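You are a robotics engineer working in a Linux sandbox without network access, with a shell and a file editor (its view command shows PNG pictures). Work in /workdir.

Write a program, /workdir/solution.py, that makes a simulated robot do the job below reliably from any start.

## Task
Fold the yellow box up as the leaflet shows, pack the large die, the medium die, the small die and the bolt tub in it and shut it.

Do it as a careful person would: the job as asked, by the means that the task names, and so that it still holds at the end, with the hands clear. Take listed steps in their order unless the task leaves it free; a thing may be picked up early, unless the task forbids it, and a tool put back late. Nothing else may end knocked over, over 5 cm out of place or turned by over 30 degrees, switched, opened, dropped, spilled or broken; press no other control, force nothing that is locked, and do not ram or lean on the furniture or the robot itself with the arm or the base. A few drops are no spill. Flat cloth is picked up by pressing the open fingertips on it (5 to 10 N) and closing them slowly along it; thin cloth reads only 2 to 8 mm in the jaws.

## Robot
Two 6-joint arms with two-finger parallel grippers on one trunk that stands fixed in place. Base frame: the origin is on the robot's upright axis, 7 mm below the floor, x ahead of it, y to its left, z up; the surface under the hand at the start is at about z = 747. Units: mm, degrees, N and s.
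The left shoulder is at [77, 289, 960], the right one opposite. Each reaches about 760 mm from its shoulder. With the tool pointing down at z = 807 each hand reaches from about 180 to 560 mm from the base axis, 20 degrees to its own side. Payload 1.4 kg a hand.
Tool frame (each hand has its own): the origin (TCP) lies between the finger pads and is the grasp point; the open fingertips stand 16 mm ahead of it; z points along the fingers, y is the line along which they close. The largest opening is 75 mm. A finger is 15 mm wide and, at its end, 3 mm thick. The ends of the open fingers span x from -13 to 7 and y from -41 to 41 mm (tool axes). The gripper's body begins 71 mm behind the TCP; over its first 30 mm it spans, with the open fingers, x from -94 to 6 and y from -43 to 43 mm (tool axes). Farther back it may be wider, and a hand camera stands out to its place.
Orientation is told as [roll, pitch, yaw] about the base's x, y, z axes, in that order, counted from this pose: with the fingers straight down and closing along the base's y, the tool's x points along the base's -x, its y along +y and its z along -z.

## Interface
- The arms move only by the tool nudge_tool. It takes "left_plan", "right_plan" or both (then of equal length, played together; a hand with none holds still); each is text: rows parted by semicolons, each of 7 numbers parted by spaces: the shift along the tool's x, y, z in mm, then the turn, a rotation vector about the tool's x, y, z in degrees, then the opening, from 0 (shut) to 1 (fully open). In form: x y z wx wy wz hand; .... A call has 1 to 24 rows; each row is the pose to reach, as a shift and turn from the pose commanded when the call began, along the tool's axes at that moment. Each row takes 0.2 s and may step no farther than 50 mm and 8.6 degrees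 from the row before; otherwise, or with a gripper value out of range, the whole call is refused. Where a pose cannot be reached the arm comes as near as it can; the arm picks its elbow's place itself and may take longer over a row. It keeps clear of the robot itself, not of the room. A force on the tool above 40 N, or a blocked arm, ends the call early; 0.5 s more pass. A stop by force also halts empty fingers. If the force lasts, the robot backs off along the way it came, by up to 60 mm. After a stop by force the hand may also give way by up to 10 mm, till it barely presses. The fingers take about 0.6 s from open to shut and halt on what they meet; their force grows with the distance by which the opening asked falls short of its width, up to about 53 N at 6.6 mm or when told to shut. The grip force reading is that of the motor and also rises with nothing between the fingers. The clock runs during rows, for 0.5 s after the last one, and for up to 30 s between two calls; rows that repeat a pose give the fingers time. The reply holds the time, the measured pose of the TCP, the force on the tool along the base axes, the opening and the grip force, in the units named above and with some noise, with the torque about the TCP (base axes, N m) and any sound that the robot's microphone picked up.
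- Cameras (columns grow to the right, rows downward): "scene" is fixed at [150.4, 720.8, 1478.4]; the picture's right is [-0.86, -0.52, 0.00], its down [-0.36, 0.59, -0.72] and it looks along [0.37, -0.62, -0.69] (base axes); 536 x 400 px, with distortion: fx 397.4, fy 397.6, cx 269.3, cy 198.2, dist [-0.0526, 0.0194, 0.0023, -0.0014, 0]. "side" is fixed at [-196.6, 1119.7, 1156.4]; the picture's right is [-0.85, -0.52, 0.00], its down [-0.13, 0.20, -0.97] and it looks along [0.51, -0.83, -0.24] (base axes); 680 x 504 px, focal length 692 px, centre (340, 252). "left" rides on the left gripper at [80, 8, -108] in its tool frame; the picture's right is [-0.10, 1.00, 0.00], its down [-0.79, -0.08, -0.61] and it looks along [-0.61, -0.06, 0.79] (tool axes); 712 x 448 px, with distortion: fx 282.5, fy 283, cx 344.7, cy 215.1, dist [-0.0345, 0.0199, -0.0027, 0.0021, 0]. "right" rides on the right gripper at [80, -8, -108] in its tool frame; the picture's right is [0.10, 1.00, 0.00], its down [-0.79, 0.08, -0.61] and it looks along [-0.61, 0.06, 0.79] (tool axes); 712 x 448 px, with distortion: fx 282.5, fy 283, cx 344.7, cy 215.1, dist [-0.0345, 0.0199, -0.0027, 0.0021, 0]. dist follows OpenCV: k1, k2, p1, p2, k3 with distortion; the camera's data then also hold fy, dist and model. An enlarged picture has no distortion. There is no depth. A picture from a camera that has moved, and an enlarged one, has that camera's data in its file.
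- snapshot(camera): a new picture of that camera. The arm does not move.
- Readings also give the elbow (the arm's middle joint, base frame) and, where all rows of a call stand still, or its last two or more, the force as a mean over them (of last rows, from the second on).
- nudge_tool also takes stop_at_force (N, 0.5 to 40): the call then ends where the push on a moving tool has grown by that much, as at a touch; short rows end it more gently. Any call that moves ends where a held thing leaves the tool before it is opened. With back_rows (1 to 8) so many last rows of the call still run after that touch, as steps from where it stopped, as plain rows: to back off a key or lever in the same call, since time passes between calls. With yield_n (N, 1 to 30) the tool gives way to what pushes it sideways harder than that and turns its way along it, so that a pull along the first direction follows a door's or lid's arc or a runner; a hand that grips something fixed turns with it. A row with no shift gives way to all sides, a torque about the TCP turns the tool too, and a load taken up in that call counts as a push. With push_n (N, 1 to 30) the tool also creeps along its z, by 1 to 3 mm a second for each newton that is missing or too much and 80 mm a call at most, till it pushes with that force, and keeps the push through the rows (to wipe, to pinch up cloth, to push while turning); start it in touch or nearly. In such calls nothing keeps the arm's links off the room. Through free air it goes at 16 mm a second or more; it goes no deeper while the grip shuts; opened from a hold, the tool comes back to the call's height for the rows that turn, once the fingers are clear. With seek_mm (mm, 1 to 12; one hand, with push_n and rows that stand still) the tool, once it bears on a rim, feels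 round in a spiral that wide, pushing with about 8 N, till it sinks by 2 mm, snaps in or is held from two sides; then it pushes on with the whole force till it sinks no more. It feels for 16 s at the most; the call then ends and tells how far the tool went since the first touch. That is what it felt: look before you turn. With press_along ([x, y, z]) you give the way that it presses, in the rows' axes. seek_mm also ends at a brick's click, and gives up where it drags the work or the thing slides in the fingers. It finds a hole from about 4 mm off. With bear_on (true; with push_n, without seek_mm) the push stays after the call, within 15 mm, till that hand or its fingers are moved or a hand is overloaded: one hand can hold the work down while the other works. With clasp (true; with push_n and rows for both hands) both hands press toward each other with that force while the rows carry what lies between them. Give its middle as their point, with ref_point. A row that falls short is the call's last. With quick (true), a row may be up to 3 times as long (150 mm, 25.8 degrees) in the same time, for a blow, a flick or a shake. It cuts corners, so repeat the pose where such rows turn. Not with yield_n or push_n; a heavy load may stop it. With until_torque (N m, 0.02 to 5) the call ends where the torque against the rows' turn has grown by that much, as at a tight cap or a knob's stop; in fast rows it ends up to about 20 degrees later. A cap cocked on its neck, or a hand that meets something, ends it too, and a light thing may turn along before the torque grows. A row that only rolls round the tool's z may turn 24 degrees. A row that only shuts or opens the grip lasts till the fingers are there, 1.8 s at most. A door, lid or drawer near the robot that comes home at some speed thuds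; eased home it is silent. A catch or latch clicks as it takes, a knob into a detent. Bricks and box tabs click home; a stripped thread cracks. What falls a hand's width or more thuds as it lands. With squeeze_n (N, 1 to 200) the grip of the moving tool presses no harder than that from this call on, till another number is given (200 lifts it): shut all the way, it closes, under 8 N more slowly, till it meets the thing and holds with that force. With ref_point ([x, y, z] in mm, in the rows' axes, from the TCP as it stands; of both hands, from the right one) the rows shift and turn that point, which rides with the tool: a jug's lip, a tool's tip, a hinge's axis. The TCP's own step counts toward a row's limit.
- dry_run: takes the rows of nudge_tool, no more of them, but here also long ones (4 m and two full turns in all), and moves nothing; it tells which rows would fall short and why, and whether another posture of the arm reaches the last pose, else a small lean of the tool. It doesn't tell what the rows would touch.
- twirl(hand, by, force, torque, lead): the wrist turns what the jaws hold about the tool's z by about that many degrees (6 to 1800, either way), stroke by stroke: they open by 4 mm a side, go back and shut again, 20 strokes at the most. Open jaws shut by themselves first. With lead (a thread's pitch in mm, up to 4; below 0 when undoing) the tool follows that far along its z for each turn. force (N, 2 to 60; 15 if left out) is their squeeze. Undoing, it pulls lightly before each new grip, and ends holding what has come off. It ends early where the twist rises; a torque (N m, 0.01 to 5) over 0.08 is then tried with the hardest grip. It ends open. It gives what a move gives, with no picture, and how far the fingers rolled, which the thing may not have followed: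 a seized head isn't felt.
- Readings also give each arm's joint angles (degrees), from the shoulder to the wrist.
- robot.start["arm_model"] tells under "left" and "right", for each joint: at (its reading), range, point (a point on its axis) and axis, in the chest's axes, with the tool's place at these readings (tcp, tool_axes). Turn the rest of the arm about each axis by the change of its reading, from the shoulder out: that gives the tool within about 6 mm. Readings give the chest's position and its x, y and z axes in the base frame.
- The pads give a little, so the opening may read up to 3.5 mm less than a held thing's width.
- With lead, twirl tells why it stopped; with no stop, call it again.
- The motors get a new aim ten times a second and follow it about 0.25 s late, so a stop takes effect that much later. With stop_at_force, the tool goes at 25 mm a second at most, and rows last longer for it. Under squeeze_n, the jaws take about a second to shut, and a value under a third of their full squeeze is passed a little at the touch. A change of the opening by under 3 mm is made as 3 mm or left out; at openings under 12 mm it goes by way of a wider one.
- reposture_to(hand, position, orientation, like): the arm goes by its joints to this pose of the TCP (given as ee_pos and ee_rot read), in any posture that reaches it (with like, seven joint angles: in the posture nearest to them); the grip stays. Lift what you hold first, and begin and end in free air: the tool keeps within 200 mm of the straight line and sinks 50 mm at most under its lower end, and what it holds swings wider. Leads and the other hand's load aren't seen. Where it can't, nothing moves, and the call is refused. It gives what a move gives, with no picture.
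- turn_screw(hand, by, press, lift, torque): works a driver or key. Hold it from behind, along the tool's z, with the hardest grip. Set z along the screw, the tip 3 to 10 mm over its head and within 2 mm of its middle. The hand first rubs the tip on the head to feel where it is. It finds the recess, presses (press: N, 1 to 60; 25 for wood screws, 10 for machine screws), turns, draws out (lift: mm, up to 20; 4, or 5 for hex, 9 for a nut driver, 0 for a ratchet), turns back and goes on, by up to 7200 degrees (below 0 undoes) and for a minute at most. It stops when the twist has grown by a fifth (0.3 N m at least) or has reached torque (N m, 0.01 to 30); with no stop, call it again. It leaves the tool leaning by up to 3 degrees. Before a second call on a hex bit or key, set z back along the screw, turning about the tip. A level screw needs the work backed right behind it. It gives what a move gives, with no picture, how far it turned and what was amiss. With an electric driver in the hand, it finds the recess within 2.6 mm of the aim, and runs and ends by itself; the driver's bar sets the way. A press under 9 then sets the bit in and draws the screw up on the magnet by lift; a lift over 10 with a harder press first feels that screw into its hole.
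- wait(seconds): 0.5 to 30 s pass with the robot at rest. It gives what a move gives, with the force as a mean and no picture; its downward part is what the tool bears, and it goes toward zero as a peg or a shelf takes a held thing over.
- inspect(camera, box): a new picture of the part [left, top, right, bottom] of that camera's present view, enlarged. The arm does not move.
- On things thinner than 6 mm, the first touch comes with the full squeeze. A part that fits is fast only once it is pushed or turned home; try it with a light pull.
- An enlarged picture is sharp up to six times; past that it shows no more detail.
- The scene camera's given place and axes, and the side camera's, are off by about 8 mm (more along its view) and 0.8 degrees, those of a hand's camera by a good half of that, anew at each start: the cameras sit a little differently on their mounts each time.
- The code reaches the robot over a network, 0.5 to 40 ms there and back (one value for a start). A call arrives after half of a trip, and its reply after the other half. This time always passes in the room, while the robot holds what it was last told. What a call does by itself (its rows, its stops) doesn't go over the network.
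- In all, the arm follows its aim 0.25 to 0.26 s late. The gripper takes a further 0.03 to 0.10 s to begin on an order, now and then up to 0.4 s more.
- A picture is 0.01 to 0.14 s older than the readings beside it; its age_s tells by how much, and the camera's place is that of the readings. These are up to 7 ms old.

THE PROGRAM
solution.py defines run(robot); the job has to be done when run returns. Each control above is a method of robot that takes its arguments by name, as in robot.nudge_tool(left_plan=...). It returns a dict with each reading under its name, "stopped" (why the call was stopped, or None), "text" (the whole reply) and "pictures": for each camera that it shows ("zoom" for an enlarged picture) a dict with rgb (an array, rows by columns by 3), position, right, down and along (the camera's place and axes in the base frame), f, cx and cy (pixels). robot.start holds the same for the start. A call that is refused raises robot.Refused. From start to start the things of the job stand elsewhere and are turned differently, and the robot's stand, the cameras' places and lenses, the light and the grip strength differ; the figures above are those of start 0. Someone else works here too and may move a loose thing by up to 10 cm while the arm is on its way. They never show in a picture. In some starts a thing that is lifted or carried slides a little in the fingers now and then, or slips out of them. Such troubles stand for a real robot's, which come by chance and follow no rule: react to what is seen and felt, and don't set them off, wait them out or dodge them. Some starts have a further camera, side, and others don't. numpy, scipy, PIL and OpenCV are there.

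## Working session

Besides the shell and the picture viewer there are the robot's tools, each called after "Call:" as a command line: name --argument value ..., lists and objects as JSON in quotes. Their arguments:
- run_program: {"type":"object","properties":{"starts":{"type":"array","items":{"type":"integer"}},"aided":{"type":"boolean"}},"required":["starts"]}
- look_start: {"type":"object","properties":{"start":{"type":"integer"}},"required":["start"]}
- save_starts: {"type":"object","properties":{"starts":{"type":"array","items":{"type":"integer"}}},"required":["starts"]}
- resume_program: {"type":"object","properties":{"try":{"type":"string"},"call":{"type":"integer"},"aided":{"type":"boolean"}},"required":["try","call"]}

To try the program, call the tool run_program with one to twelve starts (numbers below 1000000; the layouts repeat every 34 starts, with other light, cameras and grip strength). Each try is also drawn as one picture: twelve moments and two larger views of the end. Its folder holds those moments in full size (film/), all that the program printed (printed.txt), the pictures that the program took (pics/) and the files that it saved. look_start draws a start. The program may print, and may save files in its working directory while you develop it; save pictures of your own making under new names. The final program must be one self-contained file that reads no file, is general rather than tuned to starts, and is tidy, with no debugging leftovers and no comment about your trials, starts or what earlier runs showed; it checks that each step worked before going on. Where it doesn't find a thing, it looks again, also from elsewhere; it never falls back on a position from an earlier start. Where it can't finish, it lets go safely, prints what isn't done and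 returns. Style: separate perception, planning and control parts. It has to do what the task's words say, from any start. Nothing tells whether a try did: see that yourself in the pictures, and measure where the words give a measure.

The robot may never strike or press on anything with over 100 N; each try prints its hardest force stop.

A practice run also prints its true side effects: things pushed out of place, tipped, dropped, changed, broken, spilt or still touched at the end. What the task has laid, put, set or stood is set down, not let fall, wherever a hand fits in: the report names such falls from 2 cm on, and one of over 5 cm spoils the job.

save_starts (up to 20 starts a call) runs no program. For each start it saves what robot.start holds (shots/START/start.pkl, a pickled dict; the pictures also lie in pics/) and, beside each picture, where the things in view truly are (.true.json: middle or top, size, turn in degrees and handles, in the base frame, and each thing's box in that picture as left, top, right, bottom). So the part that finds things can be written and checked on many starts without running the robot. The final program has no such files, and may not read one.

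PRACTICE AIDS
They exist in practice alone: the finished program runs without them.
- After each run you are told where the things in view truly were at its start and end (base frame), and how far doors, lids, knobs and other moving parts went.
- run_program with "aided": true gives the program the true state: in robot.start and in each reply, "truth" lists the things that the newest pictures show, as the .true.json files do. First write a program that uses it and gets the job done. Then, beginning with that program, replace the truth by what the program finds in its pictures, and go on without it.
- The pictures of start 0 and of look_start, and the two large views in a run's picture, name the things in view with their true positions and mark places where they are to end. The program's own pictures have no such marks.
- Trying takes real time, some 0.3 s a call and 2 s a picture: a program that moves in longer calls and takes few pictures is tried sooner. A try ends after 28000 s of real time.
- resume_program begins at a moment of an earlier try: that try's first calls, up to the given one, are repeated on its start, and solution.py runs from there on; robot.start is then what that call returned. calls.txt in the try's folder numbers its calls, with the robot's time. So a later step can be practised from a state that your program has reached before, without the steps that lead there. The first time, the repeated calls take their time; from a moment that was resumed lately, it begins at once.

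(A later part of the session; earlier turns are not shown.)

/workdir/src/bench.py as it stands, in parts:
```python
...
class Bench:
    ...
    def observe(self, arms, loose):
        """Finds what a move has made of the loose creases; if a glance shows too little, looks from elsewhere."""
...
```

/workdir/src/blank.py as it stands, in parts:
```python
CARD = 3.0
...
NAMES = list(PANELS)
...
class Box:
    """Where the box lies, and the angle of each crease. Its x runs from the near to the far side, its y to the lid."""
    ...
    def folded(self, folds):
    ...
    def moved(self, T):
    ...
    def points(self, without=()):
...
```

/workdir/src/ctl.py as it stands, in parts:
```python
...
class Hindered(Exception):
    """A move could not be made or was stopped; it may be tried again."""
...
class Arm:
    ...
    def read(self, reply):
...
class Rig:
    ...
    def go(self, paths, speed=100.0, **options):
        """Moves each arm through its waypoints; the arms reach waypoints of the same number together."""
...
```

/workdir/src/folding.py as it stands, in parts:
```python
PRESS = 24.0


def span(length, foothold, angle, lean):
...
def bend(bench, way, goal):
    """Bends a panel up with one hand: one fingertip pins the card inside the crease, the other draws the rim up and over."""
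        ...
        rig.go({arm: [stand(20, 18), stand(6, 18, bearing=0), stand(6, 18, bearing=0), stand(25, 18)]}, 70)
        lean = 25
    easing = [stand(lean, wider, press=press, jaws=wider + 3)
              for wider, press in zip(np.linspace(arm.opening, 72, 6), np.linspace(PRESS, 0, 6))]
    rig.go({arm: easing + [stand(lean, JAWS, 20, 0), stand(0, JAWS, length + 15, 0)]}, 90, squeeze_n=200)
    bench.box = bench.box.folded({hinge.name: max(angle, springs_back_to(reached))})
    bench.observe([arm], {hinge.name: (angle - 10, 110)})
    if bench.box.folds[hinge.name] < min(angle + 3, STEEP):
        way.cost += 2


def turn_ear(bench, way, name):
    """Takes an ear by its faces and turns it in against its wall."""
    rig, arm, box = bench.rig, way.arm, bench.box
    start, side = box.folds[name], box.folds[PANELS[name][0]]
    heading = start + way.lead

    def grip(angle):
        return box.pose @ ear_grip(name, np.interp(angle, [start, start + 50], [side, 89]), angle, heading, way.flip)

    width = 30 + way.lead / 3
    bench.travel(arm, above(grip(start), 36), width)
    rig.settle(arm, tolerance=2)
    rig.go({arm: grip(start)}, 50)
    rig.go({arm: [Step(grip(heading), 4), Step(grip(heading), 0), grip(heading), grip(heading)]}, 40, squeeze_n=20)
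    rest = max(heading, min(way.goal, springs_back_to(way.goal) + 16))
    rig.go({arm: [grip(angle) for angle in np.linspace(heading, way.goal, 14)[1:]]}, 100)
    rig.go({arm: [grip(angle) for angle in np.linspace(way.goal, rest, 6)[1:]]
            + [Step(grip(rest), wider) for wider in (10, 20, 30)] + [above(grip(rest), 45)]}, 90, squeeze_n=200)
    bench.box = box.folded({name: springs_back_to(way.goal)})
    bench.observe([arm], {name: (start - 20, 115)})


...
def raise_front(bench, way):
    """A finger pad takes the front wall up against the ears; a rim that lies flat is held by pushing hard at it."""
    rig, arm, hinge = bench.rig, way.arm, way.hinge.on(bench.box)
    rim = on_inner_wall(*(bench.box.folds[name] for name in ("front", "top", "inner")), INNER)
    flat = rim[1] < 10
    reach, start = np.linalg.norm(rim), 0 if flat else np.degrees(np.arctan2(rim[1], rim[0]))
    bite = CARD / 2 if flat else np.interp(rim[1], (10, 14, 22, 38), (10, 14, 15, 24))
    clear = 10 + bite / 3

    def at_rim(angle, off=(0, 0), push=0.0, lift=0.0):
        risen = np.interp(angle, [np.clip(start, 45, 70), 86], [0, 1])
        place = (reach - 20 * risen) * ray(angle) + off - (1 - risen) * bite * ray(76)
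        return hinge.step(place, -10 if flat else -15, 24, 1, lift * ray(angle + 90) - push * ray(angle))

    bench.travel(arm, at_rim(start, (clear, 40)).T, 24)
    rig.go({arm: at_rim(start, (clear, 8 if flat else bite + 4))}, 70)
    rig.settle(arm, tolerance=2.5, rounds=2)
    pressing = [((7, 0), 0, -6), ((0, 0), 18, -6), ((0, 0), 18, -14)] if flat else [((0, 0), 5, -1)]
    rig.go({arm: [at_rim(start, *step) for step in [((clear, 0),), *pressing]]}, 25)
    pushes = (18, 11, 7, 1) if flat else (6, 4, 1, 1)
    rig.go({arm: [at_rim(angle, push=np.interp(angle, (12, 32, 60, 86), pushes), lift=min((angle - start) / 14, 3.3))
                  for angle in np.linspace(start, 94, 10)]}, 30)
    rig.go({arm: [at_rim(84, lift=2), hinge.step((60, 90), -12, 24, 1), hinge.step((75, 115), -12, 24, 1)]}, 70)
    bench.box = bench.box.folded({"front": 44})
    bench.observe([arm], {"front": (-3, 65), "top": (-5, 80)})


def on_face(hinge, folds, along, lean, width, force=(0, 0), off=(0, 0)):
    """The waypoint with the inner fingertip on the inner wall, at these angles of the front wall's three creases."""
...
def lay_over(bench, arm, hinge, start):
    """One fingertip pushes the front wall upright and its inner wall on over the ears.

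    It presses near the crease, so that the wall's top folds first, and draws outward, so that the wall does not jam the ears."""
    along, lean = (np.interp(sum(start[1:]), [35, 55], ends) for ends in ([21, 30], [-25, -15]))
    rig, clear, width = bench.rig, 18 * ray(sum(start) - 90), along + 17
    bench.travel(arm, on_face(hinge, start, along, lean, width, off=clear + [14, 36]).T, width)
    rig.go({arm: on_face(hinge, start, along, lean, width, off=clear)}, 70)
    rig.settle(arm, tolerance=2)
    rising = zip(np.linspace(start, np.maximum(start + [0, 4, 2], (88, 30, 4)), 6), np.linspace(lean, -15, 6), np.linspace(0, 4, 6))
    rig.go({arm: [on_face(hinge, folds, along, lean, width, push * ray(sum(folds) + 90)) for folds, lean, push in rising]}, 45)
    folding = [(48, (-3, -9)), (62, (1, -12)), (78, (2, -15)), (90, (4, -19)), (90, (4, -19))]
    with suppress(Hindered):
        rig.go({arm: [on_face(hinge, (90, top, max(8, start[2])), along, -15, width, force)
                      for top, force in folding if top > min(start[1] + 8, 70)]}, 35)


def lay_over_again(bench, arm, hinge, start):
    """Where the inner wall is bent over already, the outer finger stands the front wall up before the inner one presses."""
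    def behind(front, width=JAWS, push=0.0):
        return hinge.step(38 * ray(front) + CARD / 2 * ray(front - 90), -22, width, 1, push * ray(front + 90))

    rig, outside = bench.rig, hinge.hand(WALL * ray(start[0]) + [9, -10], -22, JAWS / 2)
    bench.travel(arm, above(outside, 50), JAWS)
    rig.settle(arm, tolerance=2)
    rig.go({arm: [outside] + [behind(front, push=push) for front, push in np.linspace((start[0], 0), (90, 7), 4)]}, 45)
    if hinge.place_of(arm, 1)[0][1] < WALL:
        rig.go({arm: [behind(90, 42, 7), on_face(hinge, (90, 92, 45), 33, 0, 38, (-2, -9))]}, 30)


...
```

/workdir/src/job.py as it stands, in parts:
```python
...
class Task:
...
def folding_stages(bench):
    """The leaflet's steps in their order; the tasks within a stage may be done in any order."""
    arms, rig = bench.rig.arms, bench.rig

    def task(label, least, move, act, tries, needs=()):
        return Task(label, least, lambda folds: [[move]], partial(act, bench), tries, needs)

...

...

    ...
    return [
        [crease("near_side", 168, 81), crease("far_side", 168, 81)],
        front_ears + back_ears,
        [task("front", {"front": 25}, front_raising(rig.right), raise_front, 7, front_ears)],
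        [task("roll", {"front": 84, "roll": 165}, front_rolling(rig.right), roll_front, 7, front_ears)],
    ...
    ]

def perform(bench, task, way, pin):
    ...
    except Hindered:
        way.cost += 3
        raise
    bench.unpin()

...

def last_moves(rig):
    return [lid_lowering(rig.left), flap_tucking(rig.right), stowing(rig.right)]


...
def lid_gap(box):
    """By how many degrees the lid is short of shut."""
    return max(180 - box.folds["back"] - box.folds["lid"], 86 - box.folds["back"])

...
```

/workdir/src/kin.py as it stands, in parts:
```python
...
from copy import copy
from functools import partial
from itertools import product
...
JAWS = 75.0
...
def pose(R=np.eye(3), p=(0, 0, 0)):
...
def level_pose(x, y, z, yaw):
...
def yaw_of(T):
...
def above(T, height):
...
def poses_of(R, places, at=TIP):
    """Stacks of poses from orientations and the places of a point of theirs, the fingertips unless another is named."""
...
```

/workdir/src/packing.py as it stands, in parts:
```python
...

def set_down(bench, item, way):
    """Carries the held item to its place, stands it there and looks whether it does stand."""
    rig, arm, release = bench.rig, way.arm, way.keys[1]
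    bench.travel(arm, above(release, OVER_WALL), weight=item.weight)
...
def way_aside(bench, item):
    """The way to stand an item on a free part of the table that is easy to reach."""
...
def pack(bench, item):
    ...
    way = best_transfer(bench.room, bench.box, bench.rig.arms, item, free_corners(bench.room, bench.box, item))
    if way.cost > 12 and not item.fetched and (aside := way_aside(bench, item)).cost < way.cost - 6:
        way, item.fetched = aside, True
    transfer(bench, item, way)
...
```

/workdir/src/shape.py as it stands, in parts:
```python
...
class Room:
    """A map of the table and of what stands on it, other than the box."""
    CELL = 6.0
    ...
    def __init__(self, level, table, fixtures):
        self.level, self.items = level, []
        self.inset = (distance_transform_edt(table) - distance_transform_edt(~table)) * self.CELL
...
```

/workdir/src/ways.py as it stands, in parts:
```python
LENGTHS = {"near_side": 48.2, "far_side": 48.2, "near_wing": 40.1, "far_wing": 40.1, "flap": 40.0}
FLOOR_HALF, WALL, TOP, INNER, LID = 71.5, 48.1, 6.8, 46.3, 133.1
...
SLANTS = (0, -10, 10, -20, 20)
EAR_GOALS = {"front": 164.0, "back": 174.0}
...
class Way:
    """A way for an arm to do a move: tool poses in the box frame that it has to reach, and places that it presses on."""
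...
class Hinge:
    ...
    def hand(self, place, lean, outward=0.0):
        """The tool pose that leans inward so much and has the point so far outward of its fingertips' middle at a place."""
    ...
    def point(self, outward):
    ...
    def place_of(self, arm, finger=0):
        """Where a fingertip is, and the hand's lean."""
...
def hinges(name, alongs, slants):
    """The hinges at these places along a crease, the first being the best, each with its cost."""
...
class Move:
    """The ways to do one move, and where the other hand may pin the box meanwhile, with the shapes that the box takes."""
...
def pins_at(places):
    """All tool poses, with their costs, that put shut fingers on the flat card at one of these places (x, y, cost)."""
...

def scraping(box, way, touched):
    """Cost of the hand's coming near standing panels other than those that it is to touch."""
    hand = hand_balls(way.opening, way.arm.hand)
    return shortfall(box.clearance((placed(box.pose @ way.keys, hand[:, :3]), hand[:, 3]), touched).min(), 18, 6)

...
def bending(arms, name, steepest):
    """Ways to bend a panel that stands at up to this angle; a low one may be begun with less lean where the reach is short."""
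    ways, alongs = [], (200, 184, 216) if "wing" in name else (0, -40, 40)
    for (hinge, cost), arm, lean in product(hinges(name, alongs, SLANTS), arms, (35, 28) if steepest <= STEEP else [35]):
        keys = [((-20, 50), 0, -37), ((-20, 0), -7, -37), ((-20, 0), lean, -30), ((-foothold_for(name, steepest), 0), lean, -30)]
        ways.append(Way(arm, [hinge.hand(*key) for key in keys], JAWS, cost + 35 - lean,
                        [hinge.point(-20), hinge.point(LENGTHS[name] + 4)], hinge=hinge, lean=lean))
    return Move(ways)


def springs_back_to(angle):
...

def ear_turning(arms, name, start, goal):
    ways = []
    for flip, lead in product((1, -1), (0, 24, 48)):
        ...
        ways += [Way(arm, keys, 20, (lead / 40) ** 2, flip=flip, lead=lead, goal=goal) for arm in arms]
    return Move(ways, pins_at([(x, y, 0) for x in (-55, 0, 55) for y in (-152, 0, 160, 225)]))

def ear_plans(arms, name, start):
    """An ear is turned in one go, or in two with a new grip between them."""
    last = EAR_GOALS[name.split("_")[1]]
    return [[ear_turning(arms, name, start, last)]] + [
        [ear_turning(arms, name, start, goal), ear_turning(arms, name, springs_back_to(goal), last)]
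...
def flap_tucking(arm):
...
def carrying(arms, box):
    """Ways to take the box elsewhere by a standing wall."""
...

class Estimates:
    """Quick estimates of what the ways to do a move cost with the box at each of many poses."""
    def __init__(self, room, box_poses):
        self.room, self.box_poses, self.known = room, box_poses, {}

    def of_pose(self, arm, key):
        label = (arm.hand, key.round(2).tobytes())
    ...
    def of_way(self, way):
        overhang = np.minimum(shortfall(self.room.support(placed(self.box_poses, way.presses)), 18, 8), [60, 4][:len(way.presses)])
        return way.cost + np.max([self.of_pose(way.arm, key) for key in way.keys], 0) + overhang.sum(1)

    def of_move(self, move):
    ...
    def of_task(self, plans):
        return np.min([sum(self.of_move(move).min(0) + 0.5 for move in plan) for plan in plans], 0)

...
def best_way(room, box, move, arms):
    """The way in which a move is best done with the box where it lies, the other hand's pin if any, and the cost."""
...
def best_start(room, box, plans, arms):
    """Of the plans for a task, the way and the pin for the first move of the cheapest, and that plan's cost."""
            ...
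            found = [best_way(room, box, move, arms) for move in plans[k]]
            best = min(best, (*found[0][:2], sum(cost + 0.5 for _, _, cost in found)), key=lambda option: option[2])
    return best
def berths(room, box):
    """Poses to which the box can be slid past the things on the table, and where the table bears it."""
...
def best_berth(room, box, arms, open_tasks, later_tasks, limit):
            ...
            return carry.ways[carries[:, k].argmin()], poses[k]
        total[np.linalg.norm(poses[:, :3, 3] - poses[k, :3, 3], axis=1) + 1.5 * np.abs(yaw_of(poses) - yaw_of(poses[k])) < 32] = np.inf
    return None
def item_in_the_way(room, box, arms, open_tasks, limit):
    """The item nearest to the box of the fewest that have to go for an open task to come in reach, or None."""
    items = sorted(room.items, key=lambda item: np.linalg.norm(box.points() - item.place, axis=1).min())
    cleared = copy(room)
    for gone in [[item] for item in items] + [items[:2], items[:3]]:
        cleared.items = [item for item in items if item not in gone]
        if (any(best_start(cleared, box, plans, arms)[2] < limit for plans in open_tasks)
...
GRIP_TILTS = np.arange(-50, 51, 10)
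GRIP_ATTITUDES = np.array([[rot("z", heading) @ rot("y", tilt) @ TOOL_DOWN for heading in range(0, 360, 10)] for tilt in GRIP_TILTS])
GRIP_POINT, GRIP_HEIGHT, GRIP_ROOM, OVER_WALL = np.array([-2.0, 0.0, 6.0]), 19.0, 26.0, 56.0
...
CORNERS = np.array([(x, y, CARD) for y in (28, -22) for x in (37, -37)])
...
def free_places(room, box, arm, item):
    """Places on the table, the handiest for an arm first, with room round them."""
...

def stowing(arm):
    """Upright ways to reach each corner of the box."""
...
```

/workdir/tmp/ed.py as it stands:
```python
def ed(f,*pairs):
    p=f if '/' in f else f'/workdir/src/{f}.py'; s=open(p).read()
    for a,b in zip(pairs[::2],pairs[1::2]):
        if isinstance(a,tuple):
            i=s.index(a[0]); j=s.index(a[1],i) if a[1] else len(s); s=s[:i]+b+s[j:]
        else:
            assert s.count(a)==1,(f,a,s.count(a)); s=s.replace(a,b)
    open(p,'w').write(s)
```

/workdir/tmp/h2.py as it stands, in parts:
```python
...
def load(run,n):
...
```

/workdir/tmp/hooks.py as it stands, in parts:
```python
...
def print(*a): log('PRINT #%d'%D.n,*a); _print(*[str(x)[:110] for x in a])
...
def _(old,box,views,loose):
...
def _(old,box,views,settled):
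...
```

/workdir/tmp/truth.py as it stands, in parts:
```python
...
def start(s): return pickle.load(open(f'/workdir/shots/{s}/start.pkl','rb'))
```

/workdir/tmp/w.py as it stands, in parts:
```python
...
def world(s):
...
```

```bash
cd /workdir && cat runs/13[025]_*/dev.txt | grep -E "^#.*_ear " | sed -E 's/^#[0-9]+ t=\S+ (\w+) (\w) .*pin \[ *(-?[0-9]+)\. +(-?[0-9]+)\.\].*/\1 \2 \4/' | sort | uniq -c; cat tmp/w.py; python tmp/fr.py 135_start81:331 135_start81:349 135_start81:375 135_start84:371 135_start84:403 135_start82:428 135_start82:447 135_start83:400 135_start87:380 135_start88:392
```

```text
     47 far_back_ear l -152
     24 far_front_ear l -152
     11 far_front_ear r 225
     35 near_back_ear l -152
     16 near_front_ear l -152
      4 near_front_ear r 160
     10 near_front_ear r 225
exec(open('/workdir/tmp/lib.py').read())
def world(s):
    f=f'/workdir/tmp/world{s}.pkl'; st=start(s); T=truth(s); rig=Rig(Fake(st)); b=T['yellow box']; box=Box(level_pose(*b['centre'][:2],b['foot_top_z'][0],b['yaw']))
    if not os.path.exists(f):
        vs={c:View(p) for c,p in st['pictures'].items()}
        for v in vs.values():
            for a in rig.arms: c,r=arm_balls(a,a.q,75); v.hide(c,r+8)
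        for v in vs.values():
            b2=search_place(box,[v],60,12); v.pose=box.pose@inv(b2.pose)@v.pose; v.spread=np.repeat([4.,25],3); fit_box(box,[v],(25,18,12,8,5,3,2,2),.01,{})
        pickle.dump(map_room([v for v in vs.values() if agreement(box,[v])[0]>.75],box).__dict__,open(f,'wb'))
    room=Room.__new__(Room); room.__dict__.update(pickle.load(open(f,'rb'))); room.items=[Item(n) for n in ITEM_PROFILES]
    for i in room.items: i.place=np.r_[T[i.name]['centre'][:2],room.level]
    return rig,room,box
135_start81:331 (0, 1, 0) front=-0 roll=-3
  339 (113,35) l-10 F-1,3 | 340 (114,4) l-10 F0,2 | 341 (114,4) l-10 F2,2 | 342 (114,4) l-10 F4,2 | 343 (97,-0) l-10 F19,14 | 344 (25,82) l-17 F7,1 | 345 (-19,84) l-13 F10,-2
135_start81:349 (0, 1, 0) front=-0 roll=-2
  355 (111,5) l-10 F-1,2 | 356 (98,-0) l-10 F19,12 | 357 (27,82) l-17 F7,-0 | 358 (-22,85) l-13 F3,0 | 359 (76,112) l-11 F-6,-1
135_start81:375 (0, 1, 0) front=-2 roll=-0
  381 (113,6) l-10 F-0,2 | 382 (98,-0) l-10 F19,13 | 383 (27,82) l-17 F7,0 | 384 (-20,85) l-13 F10,-1 | 385 (77,113) l-12 F-5,-0
135_start84:371 (-15, -1, 20) front=0 roll=-0
  379 (108,9) l-10 F-1,3 | 380 (110,9) l-10 F-0,2 | 381 (96,0) l-10 F17,14 | 382 (32,76) l-15 F7,0 | 383 (-21,87) l-13 F6,-0 | 384 (79,111) l-11 F-6,0
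135_start84:403 (-15, -1, 20) front=44 roll=5
  411 (109,8) l-10 F1,2 | 412 (110,8) l-10 F-1,2 | 413 (95,0) l-10 F16,14 | 414 (51,73) l-11 F10,1 | 415 (-11,85) l-11 F6,-0 | 416 (78,111) l-11 F-6,0
135_start82:428 (-15, -1, 20) front=-0 roll=0
  438 (109,8) l-10 F0,2 | 439 (109,7) l-10 F4,2 | 440 (113,7) l-10 F4,2 | 441 (97,2) l-10 F16,13 | 442 (27,80) l-16 F7,0 | 443 (-21,87) l-13 F11,-1 | 444 (78,114) l-11 F-7,-0
135_start82:447 (-15, -1, 20) front=43 roll=6
  457 (108,9) l-10 F0,2 | 458 (110,9) l-10 F4,1 | 459 (97,2) l-10 F19,14 | 460 (48,75) l-12 F10,1 | 461 (-6,83) l-10 F12,-1 | 462 (79,111) l-11 F-6,-1
135_start83:400 (0, 1, 10) front=43 roll=5
  409 (105,41) l-10 F5,2 | 410 (111,5) l-10 F0,2 | 411 (114,5) l-9 F5,1 | 412 (111,8) l-10 F0,-1 | 413 (97,1) l-10 F17,13 | 414 (49,76) l-12 F9,2 | 415 (-6,84) l-10 F12,2
135_start87:380 (-15, -1, 0) front=28 roll=33
  389 (109,6) l-10 F1,2 | 390 (111,5) l-10 F1,2 | 391 (96,-1) l-10 F16,12 | 392 (50,68) l-11 F7,0 | 393 (-9,82) l-11 F6,2 | 394 (78,110) l-12 F-3,-1
135_start88:392 (0, -1, 0) front=29 roll=27
  400 (109,5) l-10 F0,2 | 401 (110,6) l-10 F-2,-0 | 402 (96,-3) l-10 F16,12 | 403 (53,70) l-10 F8,2 | 404 (-11,85) l-11 F8,1 | 405 (77,112) l-11 F-2,-2
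```

```bash
cd /workdir && cat > tmp/c8.py <<'E'
exec(open('/workdir/tmp/w.py').read())
rig,room,box=world(2); arms=rig.arms
room=Room(room.level,np.ones(Room.CELLS.shape[:2],bool),np.zeros(Room.CELLS.shape[:2]))
P=[level_pose(x,y,room.level,a) for x in(340,400,460) for y in(0,80,160,240) for a in(-20,10,40)]
A=pins_at([(x,y,0) for x in(-55,0,55) for y in(-152,0,160,225)])
for name in sys.argv[1:]:
    if name=='top':
        LENGTHS['top']=53.1; b0=Box(np.eye(4),dict(near_side=82,far_side=82)); ways=[]
        for (hinge,cost),arm in product(hinges('top',(0,-16,16),SLANTS),arms):
            w=Way(arm,[hinge.hand(*k) for k in[((-13,50),0,-37),((-13,0),-7,-37),((-13,0),35,-30)]],JAWS,cost,[hinge.point(-13),hinge.point(57)],hinge=hinge)
            w.cost+=scraping(b0,w,[]); ways.append(w)
        print([(w.hinge.along,w.hinge.flip,w.hinge.slant,round(w.cost,1)) for w in ways[::2]])
        print(' '.join('%s%.0f'%((r:=best_way(room,Box(T),Move(ways),arms))[0].arm.hand[0],min(r[2],99)) for T in P)); continue
    s=-1 if 'near' in name else 1
    B=pins_at([(x,y,0) for x in(-55,0,55) for y in(-106,0,160,225) if not('front' in name and y<0 and x*s>0)])
    for pins in(A,B):
        plans=ear_plans(arms,name,-10)
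        for p in plans:
            for m in p: m.pins=pins
        print(name,' '.join('%2.0f'%min(best_start(room,Box(T,dict(near_side=82,far_side=82)),plans,arms)[2],99) for T in P),flush=True)
E
(timeout 560 python tmp/c8.py top near_front_ear near_back_ear > tmp/a.txt 2>&1 &) ; timeout 560 python tmp/c8.py far_front_ear far_back_ear; sleep 8; cat tmp/a.txt | sed 's/np.float64//g'
```

```text
far_front_ear  2  0  1  2  2 13  3  4  3  6  3  3  1  2 99  9 99 99  5  3  4  5  3  3 99 99 99 99 99 99 99 99 99  7 99 99
far_front_ear  2  0  1  2  2 19 27 20  4 99 23  5  1  2 99 13 99 99 19  8  5 50  7  5 99 99 99 99 99 99 99 99 99 32 99 99
far_back_ear  1  2  1  1  2  1  1  0  1  1  0  3 99  4  1  1  2  2  1  0  2  1  1  3 99 99 99 99  2  3 99  1  3 99  1  4
far_back_ear  1  3  2  2  3  1  2  1  2  2  1  3 99  4  1  2  3  3  1  1  2  1  1  4 99 99 99 99  2  3 99  1  3 99  1  6
[(0, 1, 0, (42.6)), (0, 1, -10, (0.4)), (0, 1, 10, (370.6)), (0, 1, -20, (1.8)), (0, 1, 20, (308.6)), (0, -1, 0, (42.6)), (0, -1, -10, (370.6)), (0, -1, 10, (0.4)), (0, -1, -20, (308.6)), (0, -1, 20, (1.8)), (-16, 1, 0, (416.5)), (-16, 1, -10, (43.6)), (-16, 1, 10, (410.5)), (-16, 1, -20, (1.9)), (-16, 1, 20, (269.0)), (-16, -1, 0, (0.2)), (-16, -1, -10, (20.4)), (-16, -1, 10, (0.6)), (-16, -1, -20, (489.0)), (-16, -1, 20, (1.9)), (16, 1, 0, (0.2)), (16, 1, -10, (0.6)), (16, 1, 10, (20.4)), (16, 1, -20, (1.9)), (16, 1, 20, (489.0)), (16, -1, 0, (416.5)), (16, -1, -10, (410.5)), (16, -1, 10, (43.6)), (16, -1, -20, (269.0)), (16, -1, 20, (1.9))]
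r21 r0 r0 r9 r0 r0 l21 l0 l0 l21 l0 l0 r0 r0 r0 l0 r1 r1 l0 l0 l2 l0 l0 l0 r2 r1 r2 l1 r2 r2 l0 l2 r99 l0 l0 l3
near_front_ear 99  1  1 99  2  1 99  3  1 99  4 97  5  1  0  3  1  1  3  8 32  3 31 99  2  1  1  2  3 99  2 38 75  3 37 99
```

```bash
cd /workdir && sleep 45; tail -4 tmp/a.txt
```

```text
near_front_ear 99  1  1 99  2  1 99  3  1 99  4 97  5  1  0  3  1  1  3  8 32  3 31 99  2  1  1  2  3 99  2 38 75  3 37 99
near_front_ear 99  1  1 99  2  1 99  3  1 99 99 99 11  1  0 72  1  1 20 24 84 69 99 99  2  1  1 72  3 99 70 99 75 87 99 99
near_back_ear  1 99 99  3 99 99  3 99 99  3 99 99  1  2  1  1  1  1  1  1 99  1  1 10  1  2  1  1  1 11  1  1  4  1  1  4
near_back_ear  2 99 99  4 99 99  4 99 99  4 99 99  1  2  1  1  1  2  1  1 99  1  2 11  1  2  1  1  2 12  1  2  6  1  2  9
```

```bash
cd /workdir && cat > tmp/eg.py <<'E'
import sys,glob,pickle,re
for run in sorted(sum([glob.glob(f'runs/{r}*') for r in sys.argv[1:]],[])):
    d=pickle.load(open(run+'/dev.pkl','rb')); L=open(run+'/dev.txt').read(); o=[]
    for m in re.finditer(r'#(\d+) t=\S+ (\w)\w+_(\w)\w+_ear (\w) \(\S+ \S+ (\d+).*?\n(?:.*\n)*?  see#(\d+) \S+ \w+e=(\S+)',L):
        h='left' if m[4]=='l' else 'right'
        o.append('%s%s>%s:%s'%(m[2]+m[3],m[5],m[7],[r[h+'_opening'] for k,f,r in d['calls'] if int(m[1])<k<int(m[6]) and f=='nudge_tool' and r[h+'_opening']<12]))
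    print(run[-2:],*[x.replace(' ','') for x in o])
E
python tmp/eg.py 135
```

```text
74 nf164>85:[10.6,2.4,2.4] fb126>64:[0.0,0.0,0.0,0.0,2.4,2.4,2.4] fb150>80:[2.6,2.6,2.6] fb174>91:[8.6,3.2] ff164>77:[2.2,3.4,5.2] nb102>48:[2.4,2.4,2.4] nb174>91:[2.8,2.4,3.4]
79 fb126>64:[2.6,2.6,2.6] fb174>90:[4.1] ff164>81:[2.6,2.6,4.3] nf164>86:[2.6,2.6,2.6]
81 fb174>81:[2.5,2.5,7.8] fb174>89:[2.5,4.4,6.2] nb174>91:[2.3,2.5,3.6] ff164>77:[2.5,5.2,6.8] nf164>-1:[2.2,2.4,2.4] nf164>84:[0.0,0.0,0.0]
82 nb174>89:[2.4,2.4,4.2] fb174>83:[2.4,2.4,5.9] fb174>90:[2.8,4.5,6.3] nf164>83:[2.4,2.4,2.4] ff164>79:[2.4,2.4,3.8]
83 nb174>94:[2.5,2.5,3.6] fb174>81:[2.5,2.5,7.3] fb174>88:[10.4,5.0] ff164>78:[2.5,2.5,5.0] nf164>85:[2.5,2.5,2.5]
84 nb174>91:[10.3,2.5,3.6] fb150>78:[2.5,2.5,2.5] fb174>92:[3.2] nf164>84:[2.5,2.5,2.5] ff164>73:[2.5,5.3,8.6] ff164>89:[2.9,2.7,2.9]
85 fb174>85:[2.4,2.4,6.8] fb174>92:[2.7,3.7,5.4] nb174>91:[2.4,3.4] nf164>2:[2.4,2.4,2.4] ff164>82:[2.4,2.4,3.7]
86 fb102>48:[2.4,2.4,2.4] fb126>62:[2.9,2.6] fb174>87:[2.2,3.3] nf164>85:[11.2,2.4,2.4] ff150>77:[2.4,2.6] nb102>48:[2.4,2.4,2.4] nb174>90:[2.6,2.6,3.5]
87 fb174>86:[2.6,2.6,6.2] ff126>65:[0.0,0.0,0.0,2.5,2.5,2.5] ff164>85:[2.5,2.5] nb174>91:[0.0,0.0,0.0,0.0,0.0,0.0,0.0,2.3,2.3,3.9] nf164>85:[2.2,2.5,2.3]
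88 nb174>91:[2.3,2.6,3.6] fb174>86:[2.6,2.6,7.3] nf164>95:[0.0,0.0,0.0,0.0,0.0,2.6,2.6,2.6] ff150>74:[2.6,2.6,2.6] ff164>83:[2.6,4.0]
```

```bash
cd /workdir && cat > tmp/e.py <<'E'
exec(open('tmp/ed.py').read())
ed('ways','"flap": 40.0}','"flap": 40.0, "top": 53.1}',
'else (0, -40, 40)\n    for (hinge, cost), arm, lean','else (0, -16, 16) if name == "top" else (0, -40, 40)\n    for (hinge, cost), arm, lean',
'''hinge=hinge, lean=lean))
''','''hinge=hinge, lean=lean))
        if name == "top":
            ways[-1].cost += scraping(Box(np.eye(4), {"near_side": 82, "far_side": 82}), ways[-1], [])
''',
'def ear_turning(','@cache\ndef ear_turning(',
'''    return Move(ways, pins_at([(x, y, 0) for x in (-55, 0, 55) for y in (-152, 0, 160, 225)]))''',
'''    beside = (0, 55 if "near" in name else -55) if "front" in name else (-55, 0, 55)
    return Move(ways, pins_at([*product(beside, [-106], [0]), *product((-55, 0, 55), (0, 160, 225), [0])]))''',
'''    last = EAR_GOALS[name.split("_")[1]]
''','''    start, last = 8 * round(start / 8), EAR_GOALS[name.split("_")[1]]
''',
'''        self.room, self.box_poses, self.known = room, box_poses, {}
''','''        self.room, self.box_poses, self.known = room, box_poses, {}
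        self.setbacks = 3 * sum(are_near(box_poses, T) for T in room.setbacks)
''',
'for key in way.keys], 0) + overhang.sum(1)','for key in way.keys], 0) + overhang.sum(1) + self.setbacks',
'class Estimates:','''def are_near(box_poses, T):
    return np.linalg.norm(box_poses[:, :3, 3] - T[:3, 3], axis=1) + 1.5 * np.abs(yaw_of(box_poses) - yaw_of(T)) < 32


class Estimates:''',
'total[np.linalg.norm(poses[:, :3, 3] - poses[k, :3, 3], axis=1) + 1.5 * np.abs(yaw_of(poses) - yaw_of(poses[k])) < 32]','total[are_near(poses, poses[k])]')
ed('shape','self.level, self.items = level, []','self.level, self.items, self.setbacks = level, [], []',
'"""A map of the table and of what stands on it, other than the box."""','"""A map of the table and of what stands on it, other than the box, and the box\'s poses at which a move has just failed."""')
ed('folding','def turn_ear(','''def crease_top(bench, way, goal):
    """Breaks the crease at the front wall's top beforehand, which also brings the rim off the table."""
    bench.box = bench.box.folded({"front": 0, "top": bench.box.folds["roll"], "inner": 0})
    bend(bench, way, goal)


def turn_ear(''',
'''    rest = max(heading, min(way.goal''','''    if arm.opening < CARD / 3:
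        raise Hindered(f"the {name} is not in the hand")
    rest = max(heading, min(way.goal''',
'''    bench.box = box.folded({name: springs_back_to(way.goal)})
    bench.observe([arm], {name: (start - 20, 115)})''','''    expected = springs_back_to(way.goal) - 8
    bench.box = box.folded({name: expected})
    bench.observe([arm], {name: (expected - 22, expected + 18)})''',
'''    bench.observe([arm], {"front": (-3, 65), "top": (-5, 80)})
''','''    bench.observe([arm], {"front": (-3, 65), "top": (-5, 80)})
    way.cost += 2
''',
('    folding = [(48, (-3, -9))','def lay_over_again'),'''    folding = [on_face(hinge, (90, top, max(8, start[2])), along, -15, width, force) for top, force in ROLL_FORCES
               if top > min(start[1] + 8, 70)]
    if folding[:-3]:
        rig.go({arm: folding[:-3]}, 35)
    if hinge.place_of(arm, -1)[0][0] < -7:
        with suppress(Hindered):
            rig.go({arm: folding[-3:]}, 35)


''',
'PRESS = 24.0\n','PRESS = 24.0\nROLL_FORCES = [(48, (-3, -9)), (62, (1, -12)), (78, (2, -15)), (90, (4, -19)), (90, (4, -19))]\n')
ed('job','''        front_ears + back_ears,
''','''        [task("top", {"roll": 26}, bending(arms, "top", 25), partial(crease_top, goal=85), 9)],
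        front_ears + back_ears,
''',
'''        way.cost += 3
        raise
''','''        way.cost += 2
        bench.room.setbacks.append(bench.box.pose)
        raise
    bench.room.setbacks.clear()
''',
'86 - box.folds["back"]','75 - box.folds["back"]')
ed('kin','import partial','import cache, partial')
E
python tmp/e.py; head -22 src/kin.py; cat > tmp/t83.py <<'E'
exec(open('/workdir/tmp/h2.py').read())
b,d=load('135_start83',735); arms=b.rig.arms; M=last_moves(b.rig)
print(b.box.pose[:3,3],yaw_of(b.box.pose),[i.place[:2] for i in b.room.items],[best_way(b.room,b.box,m,arms)[2] for m in M],{k:round(v) for k,v in b.box.folds.items()})
P=berths(b.room,b.box); print(len(P)); E=Estimates(b.room,P); c=E.of_task([M]); C=E.of_move(carrying(arms,b.box)); C=(C+C[:,:1]).min(0)
for k in np.argsort(c)[:6]: print(P[k,:2,3],round(yaw_of(P[k])),c[k].round(1),C[k].round(1),[round(best_way(b.room,b.box.moved(P[k]),m,arms)[2],1) for m in M])
print(free_places(b.room,b.box,b.rig.right,b.room.items[1])[:,:2].tolist())
E
python tmp/t83.py | sed 's/np.float64//g'; sed -n 1,30p src/items.py
```

```text
import re
from collections import Counter
from contextlib import suppress
from copy import copy
from functools import cache, partial
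from itertools import product

import cv2
import numpy as np
from scipy.ndimage import distance_transform_edt
from scipy.optimize import linear_sum_assignment
from scipy.spatial import cKDTree
from scipy.spatial.transform import Rotation

TOOL_DOWN = np.diag([-1.0, 1.0, -1.0])
JOINTS = [0, 1, 3, 4, 5, 6]
TIP = np.array([0.0, 0.0, 16.0])
JAWS = 75.0


def rot(axis, degrees):
    """Rotation matrix about an axis ('x', 'y', 'z' or a vector)."""
[430.5 138.7 738.9] 21.246787027137163 [array([584.5, -27. ]), array([441. , -76.5]), array([646.5,  43. ]), array([651., -65.])] [(0.0), (0.6638399631886245), (389.1234191627178)] {'floor': 0, 'front': 90, 'top': 90, 'inner': 90, 'back': 38, 'lid': 6, 'flap': 44, 'near_side': 90, 'near_front_ear': 90, 'near_back_ear': 89, 'near_wing': 95, 'far_side': 90, 'far_front_ear': 90, 'far_back_ear': 89, 'far_wing': 99, 'roll': 180}
1000
[430.  40.] 10 277.9 0.0 [(0.0), (0.3), (276.1)]
[430.  80.] 10 390.6 0.0 [(0.0), (0.0), (389.1)]
[430.  60.] 10 390.6 0.0 [(0.0), (0.0), (389.1)]
[445.  60.] 10 390.6 0.0 [(0.0), (0.0), (389.1)]
[430. 100.] 10 390.6 0.0 [(0.0), (0.0), (389.1)]
[445.  80.] 10 390.6 0.0 [(0.0), (0.0), (389.1)]
[[444.0, -78.0], [480.0, -72.0], [426.0, -60.0], [420.0, -54.0], [456.0, -48.0], [450.0, -42.0], [492.0, -42.0], [486.0, -36.0]]
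ITEM_PROFILES = {"large die": ((23, 0), (23, 11), (20.7, 33)), "medium die": ((19.5, 0), (19.5, 10), (17.2, 30)),
                 "small die": ((17, 0), (17, 10), (14.7, 28)), "bolt tub": ((19, 0), (20, 24), (20, 31))}
BORES = {"large die": 16.4, "medium die": 12.9, "small die": 10.3}
ITEM_SEEN = 0.5


class Item:
    """A round thing to pack: rings of (radius, height) give its shape, and its place is the middle of its foot."""

    def __init__(self, name):
        self.name, self.profile, self.place = name, np.array(ITEM_PROFILES[name], float), None
        self.radius, self.height = self.profile.max(0)
        self.lidded, self.ring = name not in BORES, BORES.get(name, 17.0)
        self.weight = 0.5 if self.lidded else self.radius ** 2 * self.height / 8000
        self.fetched, self.failures = False, Counter()

    def outline(self, places, eye):
        """Points round its outline at each of these places, as seen from the eye, and their outward normals."""
        sight = unit(places + [0, 0, self.height / 2] - eye)[:, None]
        side, turns = unit(np.cross(sight, [0, 0, 1])), np.arange(9, 360, 18)[:, None]
        normals = side * cosd(turns) + np.cross(side, sight) * sind(turns)
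        level = normals * [1, 1, 0]
        rings = self.profile[(np.stack([np.linalg.norm(level, axis=-1), normals[..., 2]], -1) @ self.profile.T).argmax(-1)]
        return places[:, None] + unit(level) * rings[..., :1] + [0, 0, 1] * rings[..., 1:], normals


def glow(colours):
    """How warm and bright colours are: the table and the card have more of it than the things to pack."""
    logs = np.log(colours + 10)
    return (logs[..., 0] - logs[..., 2]) / 0.3 + logs.mean(-1) / 0.5
```

```bash
cd /workdir && cat > tmp/e.py <<'E'
exec(open('tmp/ed.py').read())
ed('ways',('def stowing(',None),'''def stowing(arm, corner):
    """Ways to stand an item in a corner of the open box."""
    box = Box(np.eye(4), {**dict.fromkeys(NAMES[1:], 90), "back": 42, "lid": 8, "flap": 55})
    ways = []
    for tilt, attitudes in zip(GRIP_TILTS[3:8:2], GRIP_ATTITUDES[3:8:2, ::3]):
        for T in poses_of(attitudes, corner + [0, 0, GRIP_HEIGHT], GRIP_POINT):
            ways.append(Way(arm, [T, above(T, OVER_WALL)], 52, (tilt / 20) ** 2))
            ways[-1].cost += scraping(box, ways[-1], [], 12)
    return Move([way for way in ways if way.cost < 5])
''',
'def scraping(box, way, touched):','def scraping(box, way, touched, wanted=18):','touched).min(), 18, 6)','touched).min(), wanted, 6)',
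'''    items = sorted(room.items, key=lambda item: np.linalg.norm(box.points() - item.place, axis=1).min())
    cleared = copy(room)
    for gone in [[item] for item in items] + [items[:2], items[:3]]:
        cleared.items = [item for item in items if item not in gone]''',
'''    items = sorted((item for item in room.items if item.shifts < 2),
                   key=lambda item: (item.shifts, np.linalg.norm(box.points() - item.place, axis=1).min()))
    cleared = copy(room)
    for gone in [[item] for item in items] + [items[:count] for count in range(2, len(items) + 1)]:
        cleared.items = [item for item in room.items if item not in gone]''',
'sum(self.of_move(move).min(0) + 0.5 for move in plan)','sum(self.of_move(move).min(0) + 0.3 for move in plan)',
'sum(cost + 0.5 for','sum(cost + 0.3 for')
ed('items','self.fetched, self.failures = False, Counter()','self.shifts, self.failures = 0, Counter()')
ed('packing','''not item.fetched and (aside := way_aside(bench, item)).cost < way.cost - 6:
        way, item.fetched = aside, True''','''item.shifts < 3 and (aside := way_aside(bench, item)).cost < way.cost - 6:
        way = aside''',
'''        set_down(bench, item, way)
''','''        set_down(bench, item, way)
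        item.shifts += 1
''')
ed('job','def last_moves(rig):\n','@cache\ndef last_moves(rig):\n','flap_tucking(rig.right), stowing(rig.right)]','flap_tucking(rig.right)] + [stowing(rig.right, corner) for corner in CORNERS]')
E
python tmp/e.py; sed -i 's/^print(free_places.*/print([len(m.ways) for m in M])\nfor i in b.room.items: w=best_transfer(b.room,b.box,arms,i,free_corners(b.room,b.box,i)); print(i.name,w.arm.hand,w.tilt,round(w.cost,1))/' tmp/t83.py; time python tmp/t83.py | sed 's/np.float64//g'
```

```text
[430.5 138.7 738.9] 21.246787027137163 [array([584.5, -27. ]), array([441. , -76.5]), array([646.5,  43. ]), array([651., -65.])] [(0.0), (0.6638399631886245), (389.12343088580684), (4.586123334317257), (389.1234191627178), (1.2870311105837762)] {'floor': 0, 'front': 90, 'top': 90, 'inner': 90, 'back': 38, 'lid': 6, 'flap': 44, 'near_side': 90, 'near_front_ear': 90, 'near_back_ear': 89, 'near_wing': 95, 'far_side': 90, 'far_front_ear': 90, 'far_back_ear': 89, 'far_wing': 99, 'roll': 180}
1000
[430.  40.] 0 5.3 0.0 [(0.0), (0.2), (2.2), (0.0), (0.9), (0.1)]
[430.  40.] 10 5.7 0.0 [(0.0), (0.3), (2.5), (0.0), (1.0), (0.0)]
[430.  40.] 20 6.3 0.0 [(0.0), (0.6), (2.5), (0.0), (1.4), (0.0)]
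[430.  40.] -10 6.6 0.0 [(0.6), (0.0), (1.9), (1.0), (0.9), (0.4)]
[445.  40.] 10 8.3 0.0 [(0.0), (0.2), (4.3), (0.2), (1.5), (0.3)]
[445.  40.] 0 8.8 0.0 [(0.3), (0.2), (4.5), (0.2), (1.1), (0.7)]
[30, 30, 12, 13, 17, 17]
large die right -30 6.6
medium die left 10 1.4
small die left -40 11.5
bolt tub right -40 9.9
real	0m8.204s
user	0m8.087s
sys	0m0.258s
```

```bash
cd /workdir && python -c "
import pickle
print(list(pickle.load(open('/workdir/runs/135_start81/dev.pkl','rb'))['states']))"; grep -n "left',99" tmp/hooks.py | cut -c1-100
```

```text
[55, 71, 81, 89, 100, 110, 120, 130, 148, 157, 169, 178, 187, 197, 206, 230, 245, 260, 274, 290, 306, 323, 331, 349, 362, 375, 388, 402, 418, 432]
128:    if STATE and STATE.get('left',99)<len(later): return True
135:        if STATE and STATE.get('left',99)==-2 and _n[0]=='p': return True
```

```bash
cd /workdir && python tmp/mk.py at=135_start81:197 CHEAT=0 STOP=near_wing
```

```text
2644 lines
```

Call:
resume_program --try "135_start81" --call 197 --aided true

```text
start 81: the program ran to its end; ended at 1707 s after 500 calls; force stops 0; side effects: none; picture: runs/136_start81/film.png
truly, at the start (base frame, mm): yellow box middle [417.0, 155.0, 733.0], turned 13.0 degrees; large die middle [668.0, -132.0, 748.0], turned 3.0 degrees; yellow box inside top [417.0, 157.0, 734.0], turned 13.0 degrees; medium die middle [345.0, -42.0, 746.0], turned -28.0 degrees; small die middle [493.0, -58.0, 745.0], turned 35.0 degrees; bolt tub middle [525.0, -204.0, 747.0], turned 76.0 degrees; yellow box left side middle [310.0, 130.0, 733.0], turned to 0.0 degrees (shut 90.0, open 0.0); yellow box left front ear middle [331.0, 36.0, 733.0], turned to -0.0 degrees (shut 90.0, open 0.0); yellow box left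 back ear middle [288.0, 223.0, 733.0], turned to 0.0 degrees (shut 90.0, open 0.0); yellow box front wall middle [439.0, 62.0, 733.0], turned to -0.0 degrees (shut 90.0, open 0.0); yellow box wall top middle [445.0, 35.0, 733.0], turned to -0.0 degrees (shut 90.0, open 0.0); yellow box back wall middle [396.0, 249.0, 733.0], turned to -0.0 degrees (shut 90.0, open 0.0); yellow box left lid wing middle [278.0, 317.0, 733.0], turned to 0.0 degrees (shut 90.0, open 0.0); yellow box inner wall middle [451.0, 9.0, 733.0], turned to 0.0 degrees (shut 90.0, open 0.0); yellow box lid middle [376.0, 337.0, 733.0], turned to -0.0 degrees (shut 90.0, open 0.0); yellow box right side middle [525.0, 180.0, 733.0], turned to 0.0 degrees (shut 90.0, open 0.0)
truly, at the end (base frame, mm): yellow box middle [464.0, 135.0, 733.0], turned 0.0 degrees; large die middle [668.0, -132.0, 748.0], turned 3.0 degrees; yellow box inside top [464.0, 136.0, 735.0], turned 0.0 degrees; medium die middle [437.0, -194.0, 746.0], turned -48.0 degrees; small die middle [487.0, -125.0, 745.0], turned 119.0 degrees; bolt tub middle [525.0, -204.0, 747.0], turned 76.0 degrees; caddy middle [483.0, 678.0, 744.0], turned -91.0 degrees; yellow box lid flap middle [465.0, 407.0, 733.0], turned to 0.2 degrees (shut 90.0, open 0.0); yellow box left lid wing middle [364.0, 324.0, 733.0], turned to 0.3 degrees (shut 90.0, open 0.0)
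truly, parts that move: yellow box left side turns from 90 (shut) to 0 (open) degrees: 0 at the start, 0 to 142.2 on the way, 66 at the end; yellow box left front ear turns from 90 (shut) to 0 (open) degrees: -0 at the start, -16 to 5.2 on the way, -2.6 at the end; yellow box left back ear turns from 90 (shut) to 0 (open) degrees: 0 at the start, -16 to 165.1 on the way, 89.9 at the end; yellow box front wall turns from 90 (shut) to 0 (open) degrees: -0 at the start, -1 to 4.8 on the way, 0.3 at the end; yellow box wall top turns from 90 (shut) to 0 (open) degrees: -0 at the start, -0 to 55.6 on the way, 25 at the end; yellow box back wall turns from 90 (shut) to 0 (open) degrees: -0 at the start, -5.2 to 12.8 on the way, -0 at the end; yellow box left lid wing turns from 90 (shut) to 0 (open) degrees: 0 at the start, 0 to 0.3 on the way, 0.3 at the end; yellow box inner wall turns from 90 (shut) to 0 (open) degrees: 0 at the start, 0 to 15.5 on the way, 3.7 at the end
Trying again: stopped in row 9 (right hand): the arm was blocked (hand on something outside); the commanded pose is now the 
Trying again: stopped in row 4 (right hand): the arm was blocked (hand on something outside); the commanded pose is now the 
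Not done: the near_front_ear does not fold
```

```bash
cd /workdir && python tmp/lg.py 136 | grep -v "find#" | cut -c1-220
```

```text
== 136_start81 
#198 top l: 10 16 20 24 27
#250 far_back_ear l: 83 89
#287 near_back_ear l: 91
   move#310 m R (350,-50)>(438,-192) tilt 0 cost 0
   spot#312 medium die shift [-5.7  6.4 -1.8] like 0.73 err 3
   spot#326 medium die shift [-2. -1.] like 0.78 err 3
#332 carry l to (385,20,0)
#341 far_front_ear r:
   [355]  stopped in row 9 (right hand): the arm was blocked (hand on something 
PRINT #355 Trying again: stopped in row 9 (right hand): the arm was blocked (hand on something outside); the commanded pose is now the measured one  [#369 moved 97/25]
  examined#369 inner=30 ns=80 nfe=-6 nbe=90 fs=68 ffe=-4 fbe=90
#378 far_front_ear r: 40 [#392 moved 44/11 ffe=-4(seen 40)] 41 [#403 ffe=-4(seen 41)]
  examined#403 inner=30 ns=86 nfe=-6 nbe=91 fs=65 ffe=-4 fbe=91 WAS ffe=41
#412 carry r to (385,100,-20)
#420 near_front_ear r: 44 [#436 moved 53/22 ns=66(seen 83) nfe=-4(seen 44)] 41 [#445 ns=66(seen 81) nfe=-4(seen 41) nbe=90(seen 99)]
  examined#445 inner=29 ns=65 nfe=-4 nbe=90 fs=68 ffe=-3 fbe=91 WAS ns=81 nfe=41 nbe=99
#454 carry r to (385,100,-10)
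#463 near_front_ear r: 95 [#479 moved 10/2 ns=82(seen 72) nfe=-1(seen 95)] 91 [#490 ns=82(seen 74) nfe=-1(seen 91)]
  examined#490 inner=28 ns=82 nbe=90 fs=69 ffe=-3 fbe=90 WAS ns=74 nfe=91
#490 near_front_ear r: 94 [#507 moved 5/1 nfe=-1(seen 94)] 93 [#518 nfe=-1(seen 93)]
  examined#518 top=3 inner=27 ns=83 nbe=90 fs=69 ffe=-4 fbe=91 WAS nfe=93
#518 near_front_ear r: 91 [#538 nfe=-1(seen 91)] 90 [#549 nfe=-1(seen 90)]
  examined#549 top=4 inner=26 ns=83 nbe=90 fs=69 ffe=-3 fbe=92 WAS nfe=90
#549 near_front_ear r: 93 [#563 moved 12/3 nfe=-1(seen 93)] 91 [#574 nfe=-1(seen 91)]
  examined#574 top=4 inner=25 ns=73 nbe=90 fs=68 ffe=-3 fbe=94 WAS nfe=91
#574 near_front_ear r: 91 [#589 moved 4/1 ns=83(seen 76) nfe=-1(seen 91)]
#601 carry r to (370,40,-10)  [#612 nfe=-1(seen 91)]
#612 far_front_ear r:
   [628]  stopped in row 4 (right hand): the arm was blocked (hand on something 
PRINT #628 Trying again: stopped in row 4 (right hand): the arm was blocked (hand on something outside); the commanded pose is now the measured one  [#642 moved 118/50 nfe=-1(seen 91)]
  examined#642 top=5 inner=25 ns=75 nbe=90 fs=67 fbe=91 WAS nfe=91
#661 carry l to (385,120,-20)
#669 near_front_ear r: 47 [#684 moved 81/19 nfe=-3(seen 47)] 32 [#692 nfe=-3(seen 32)]
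  examined#692 top=4 inner=24 ns=65 nbe=90 fs=64 fbe=90 WAS nfe=32
PRINT #692 Not done: the near_front_ear does not fold
END #697 t=1707 wall 1952
```

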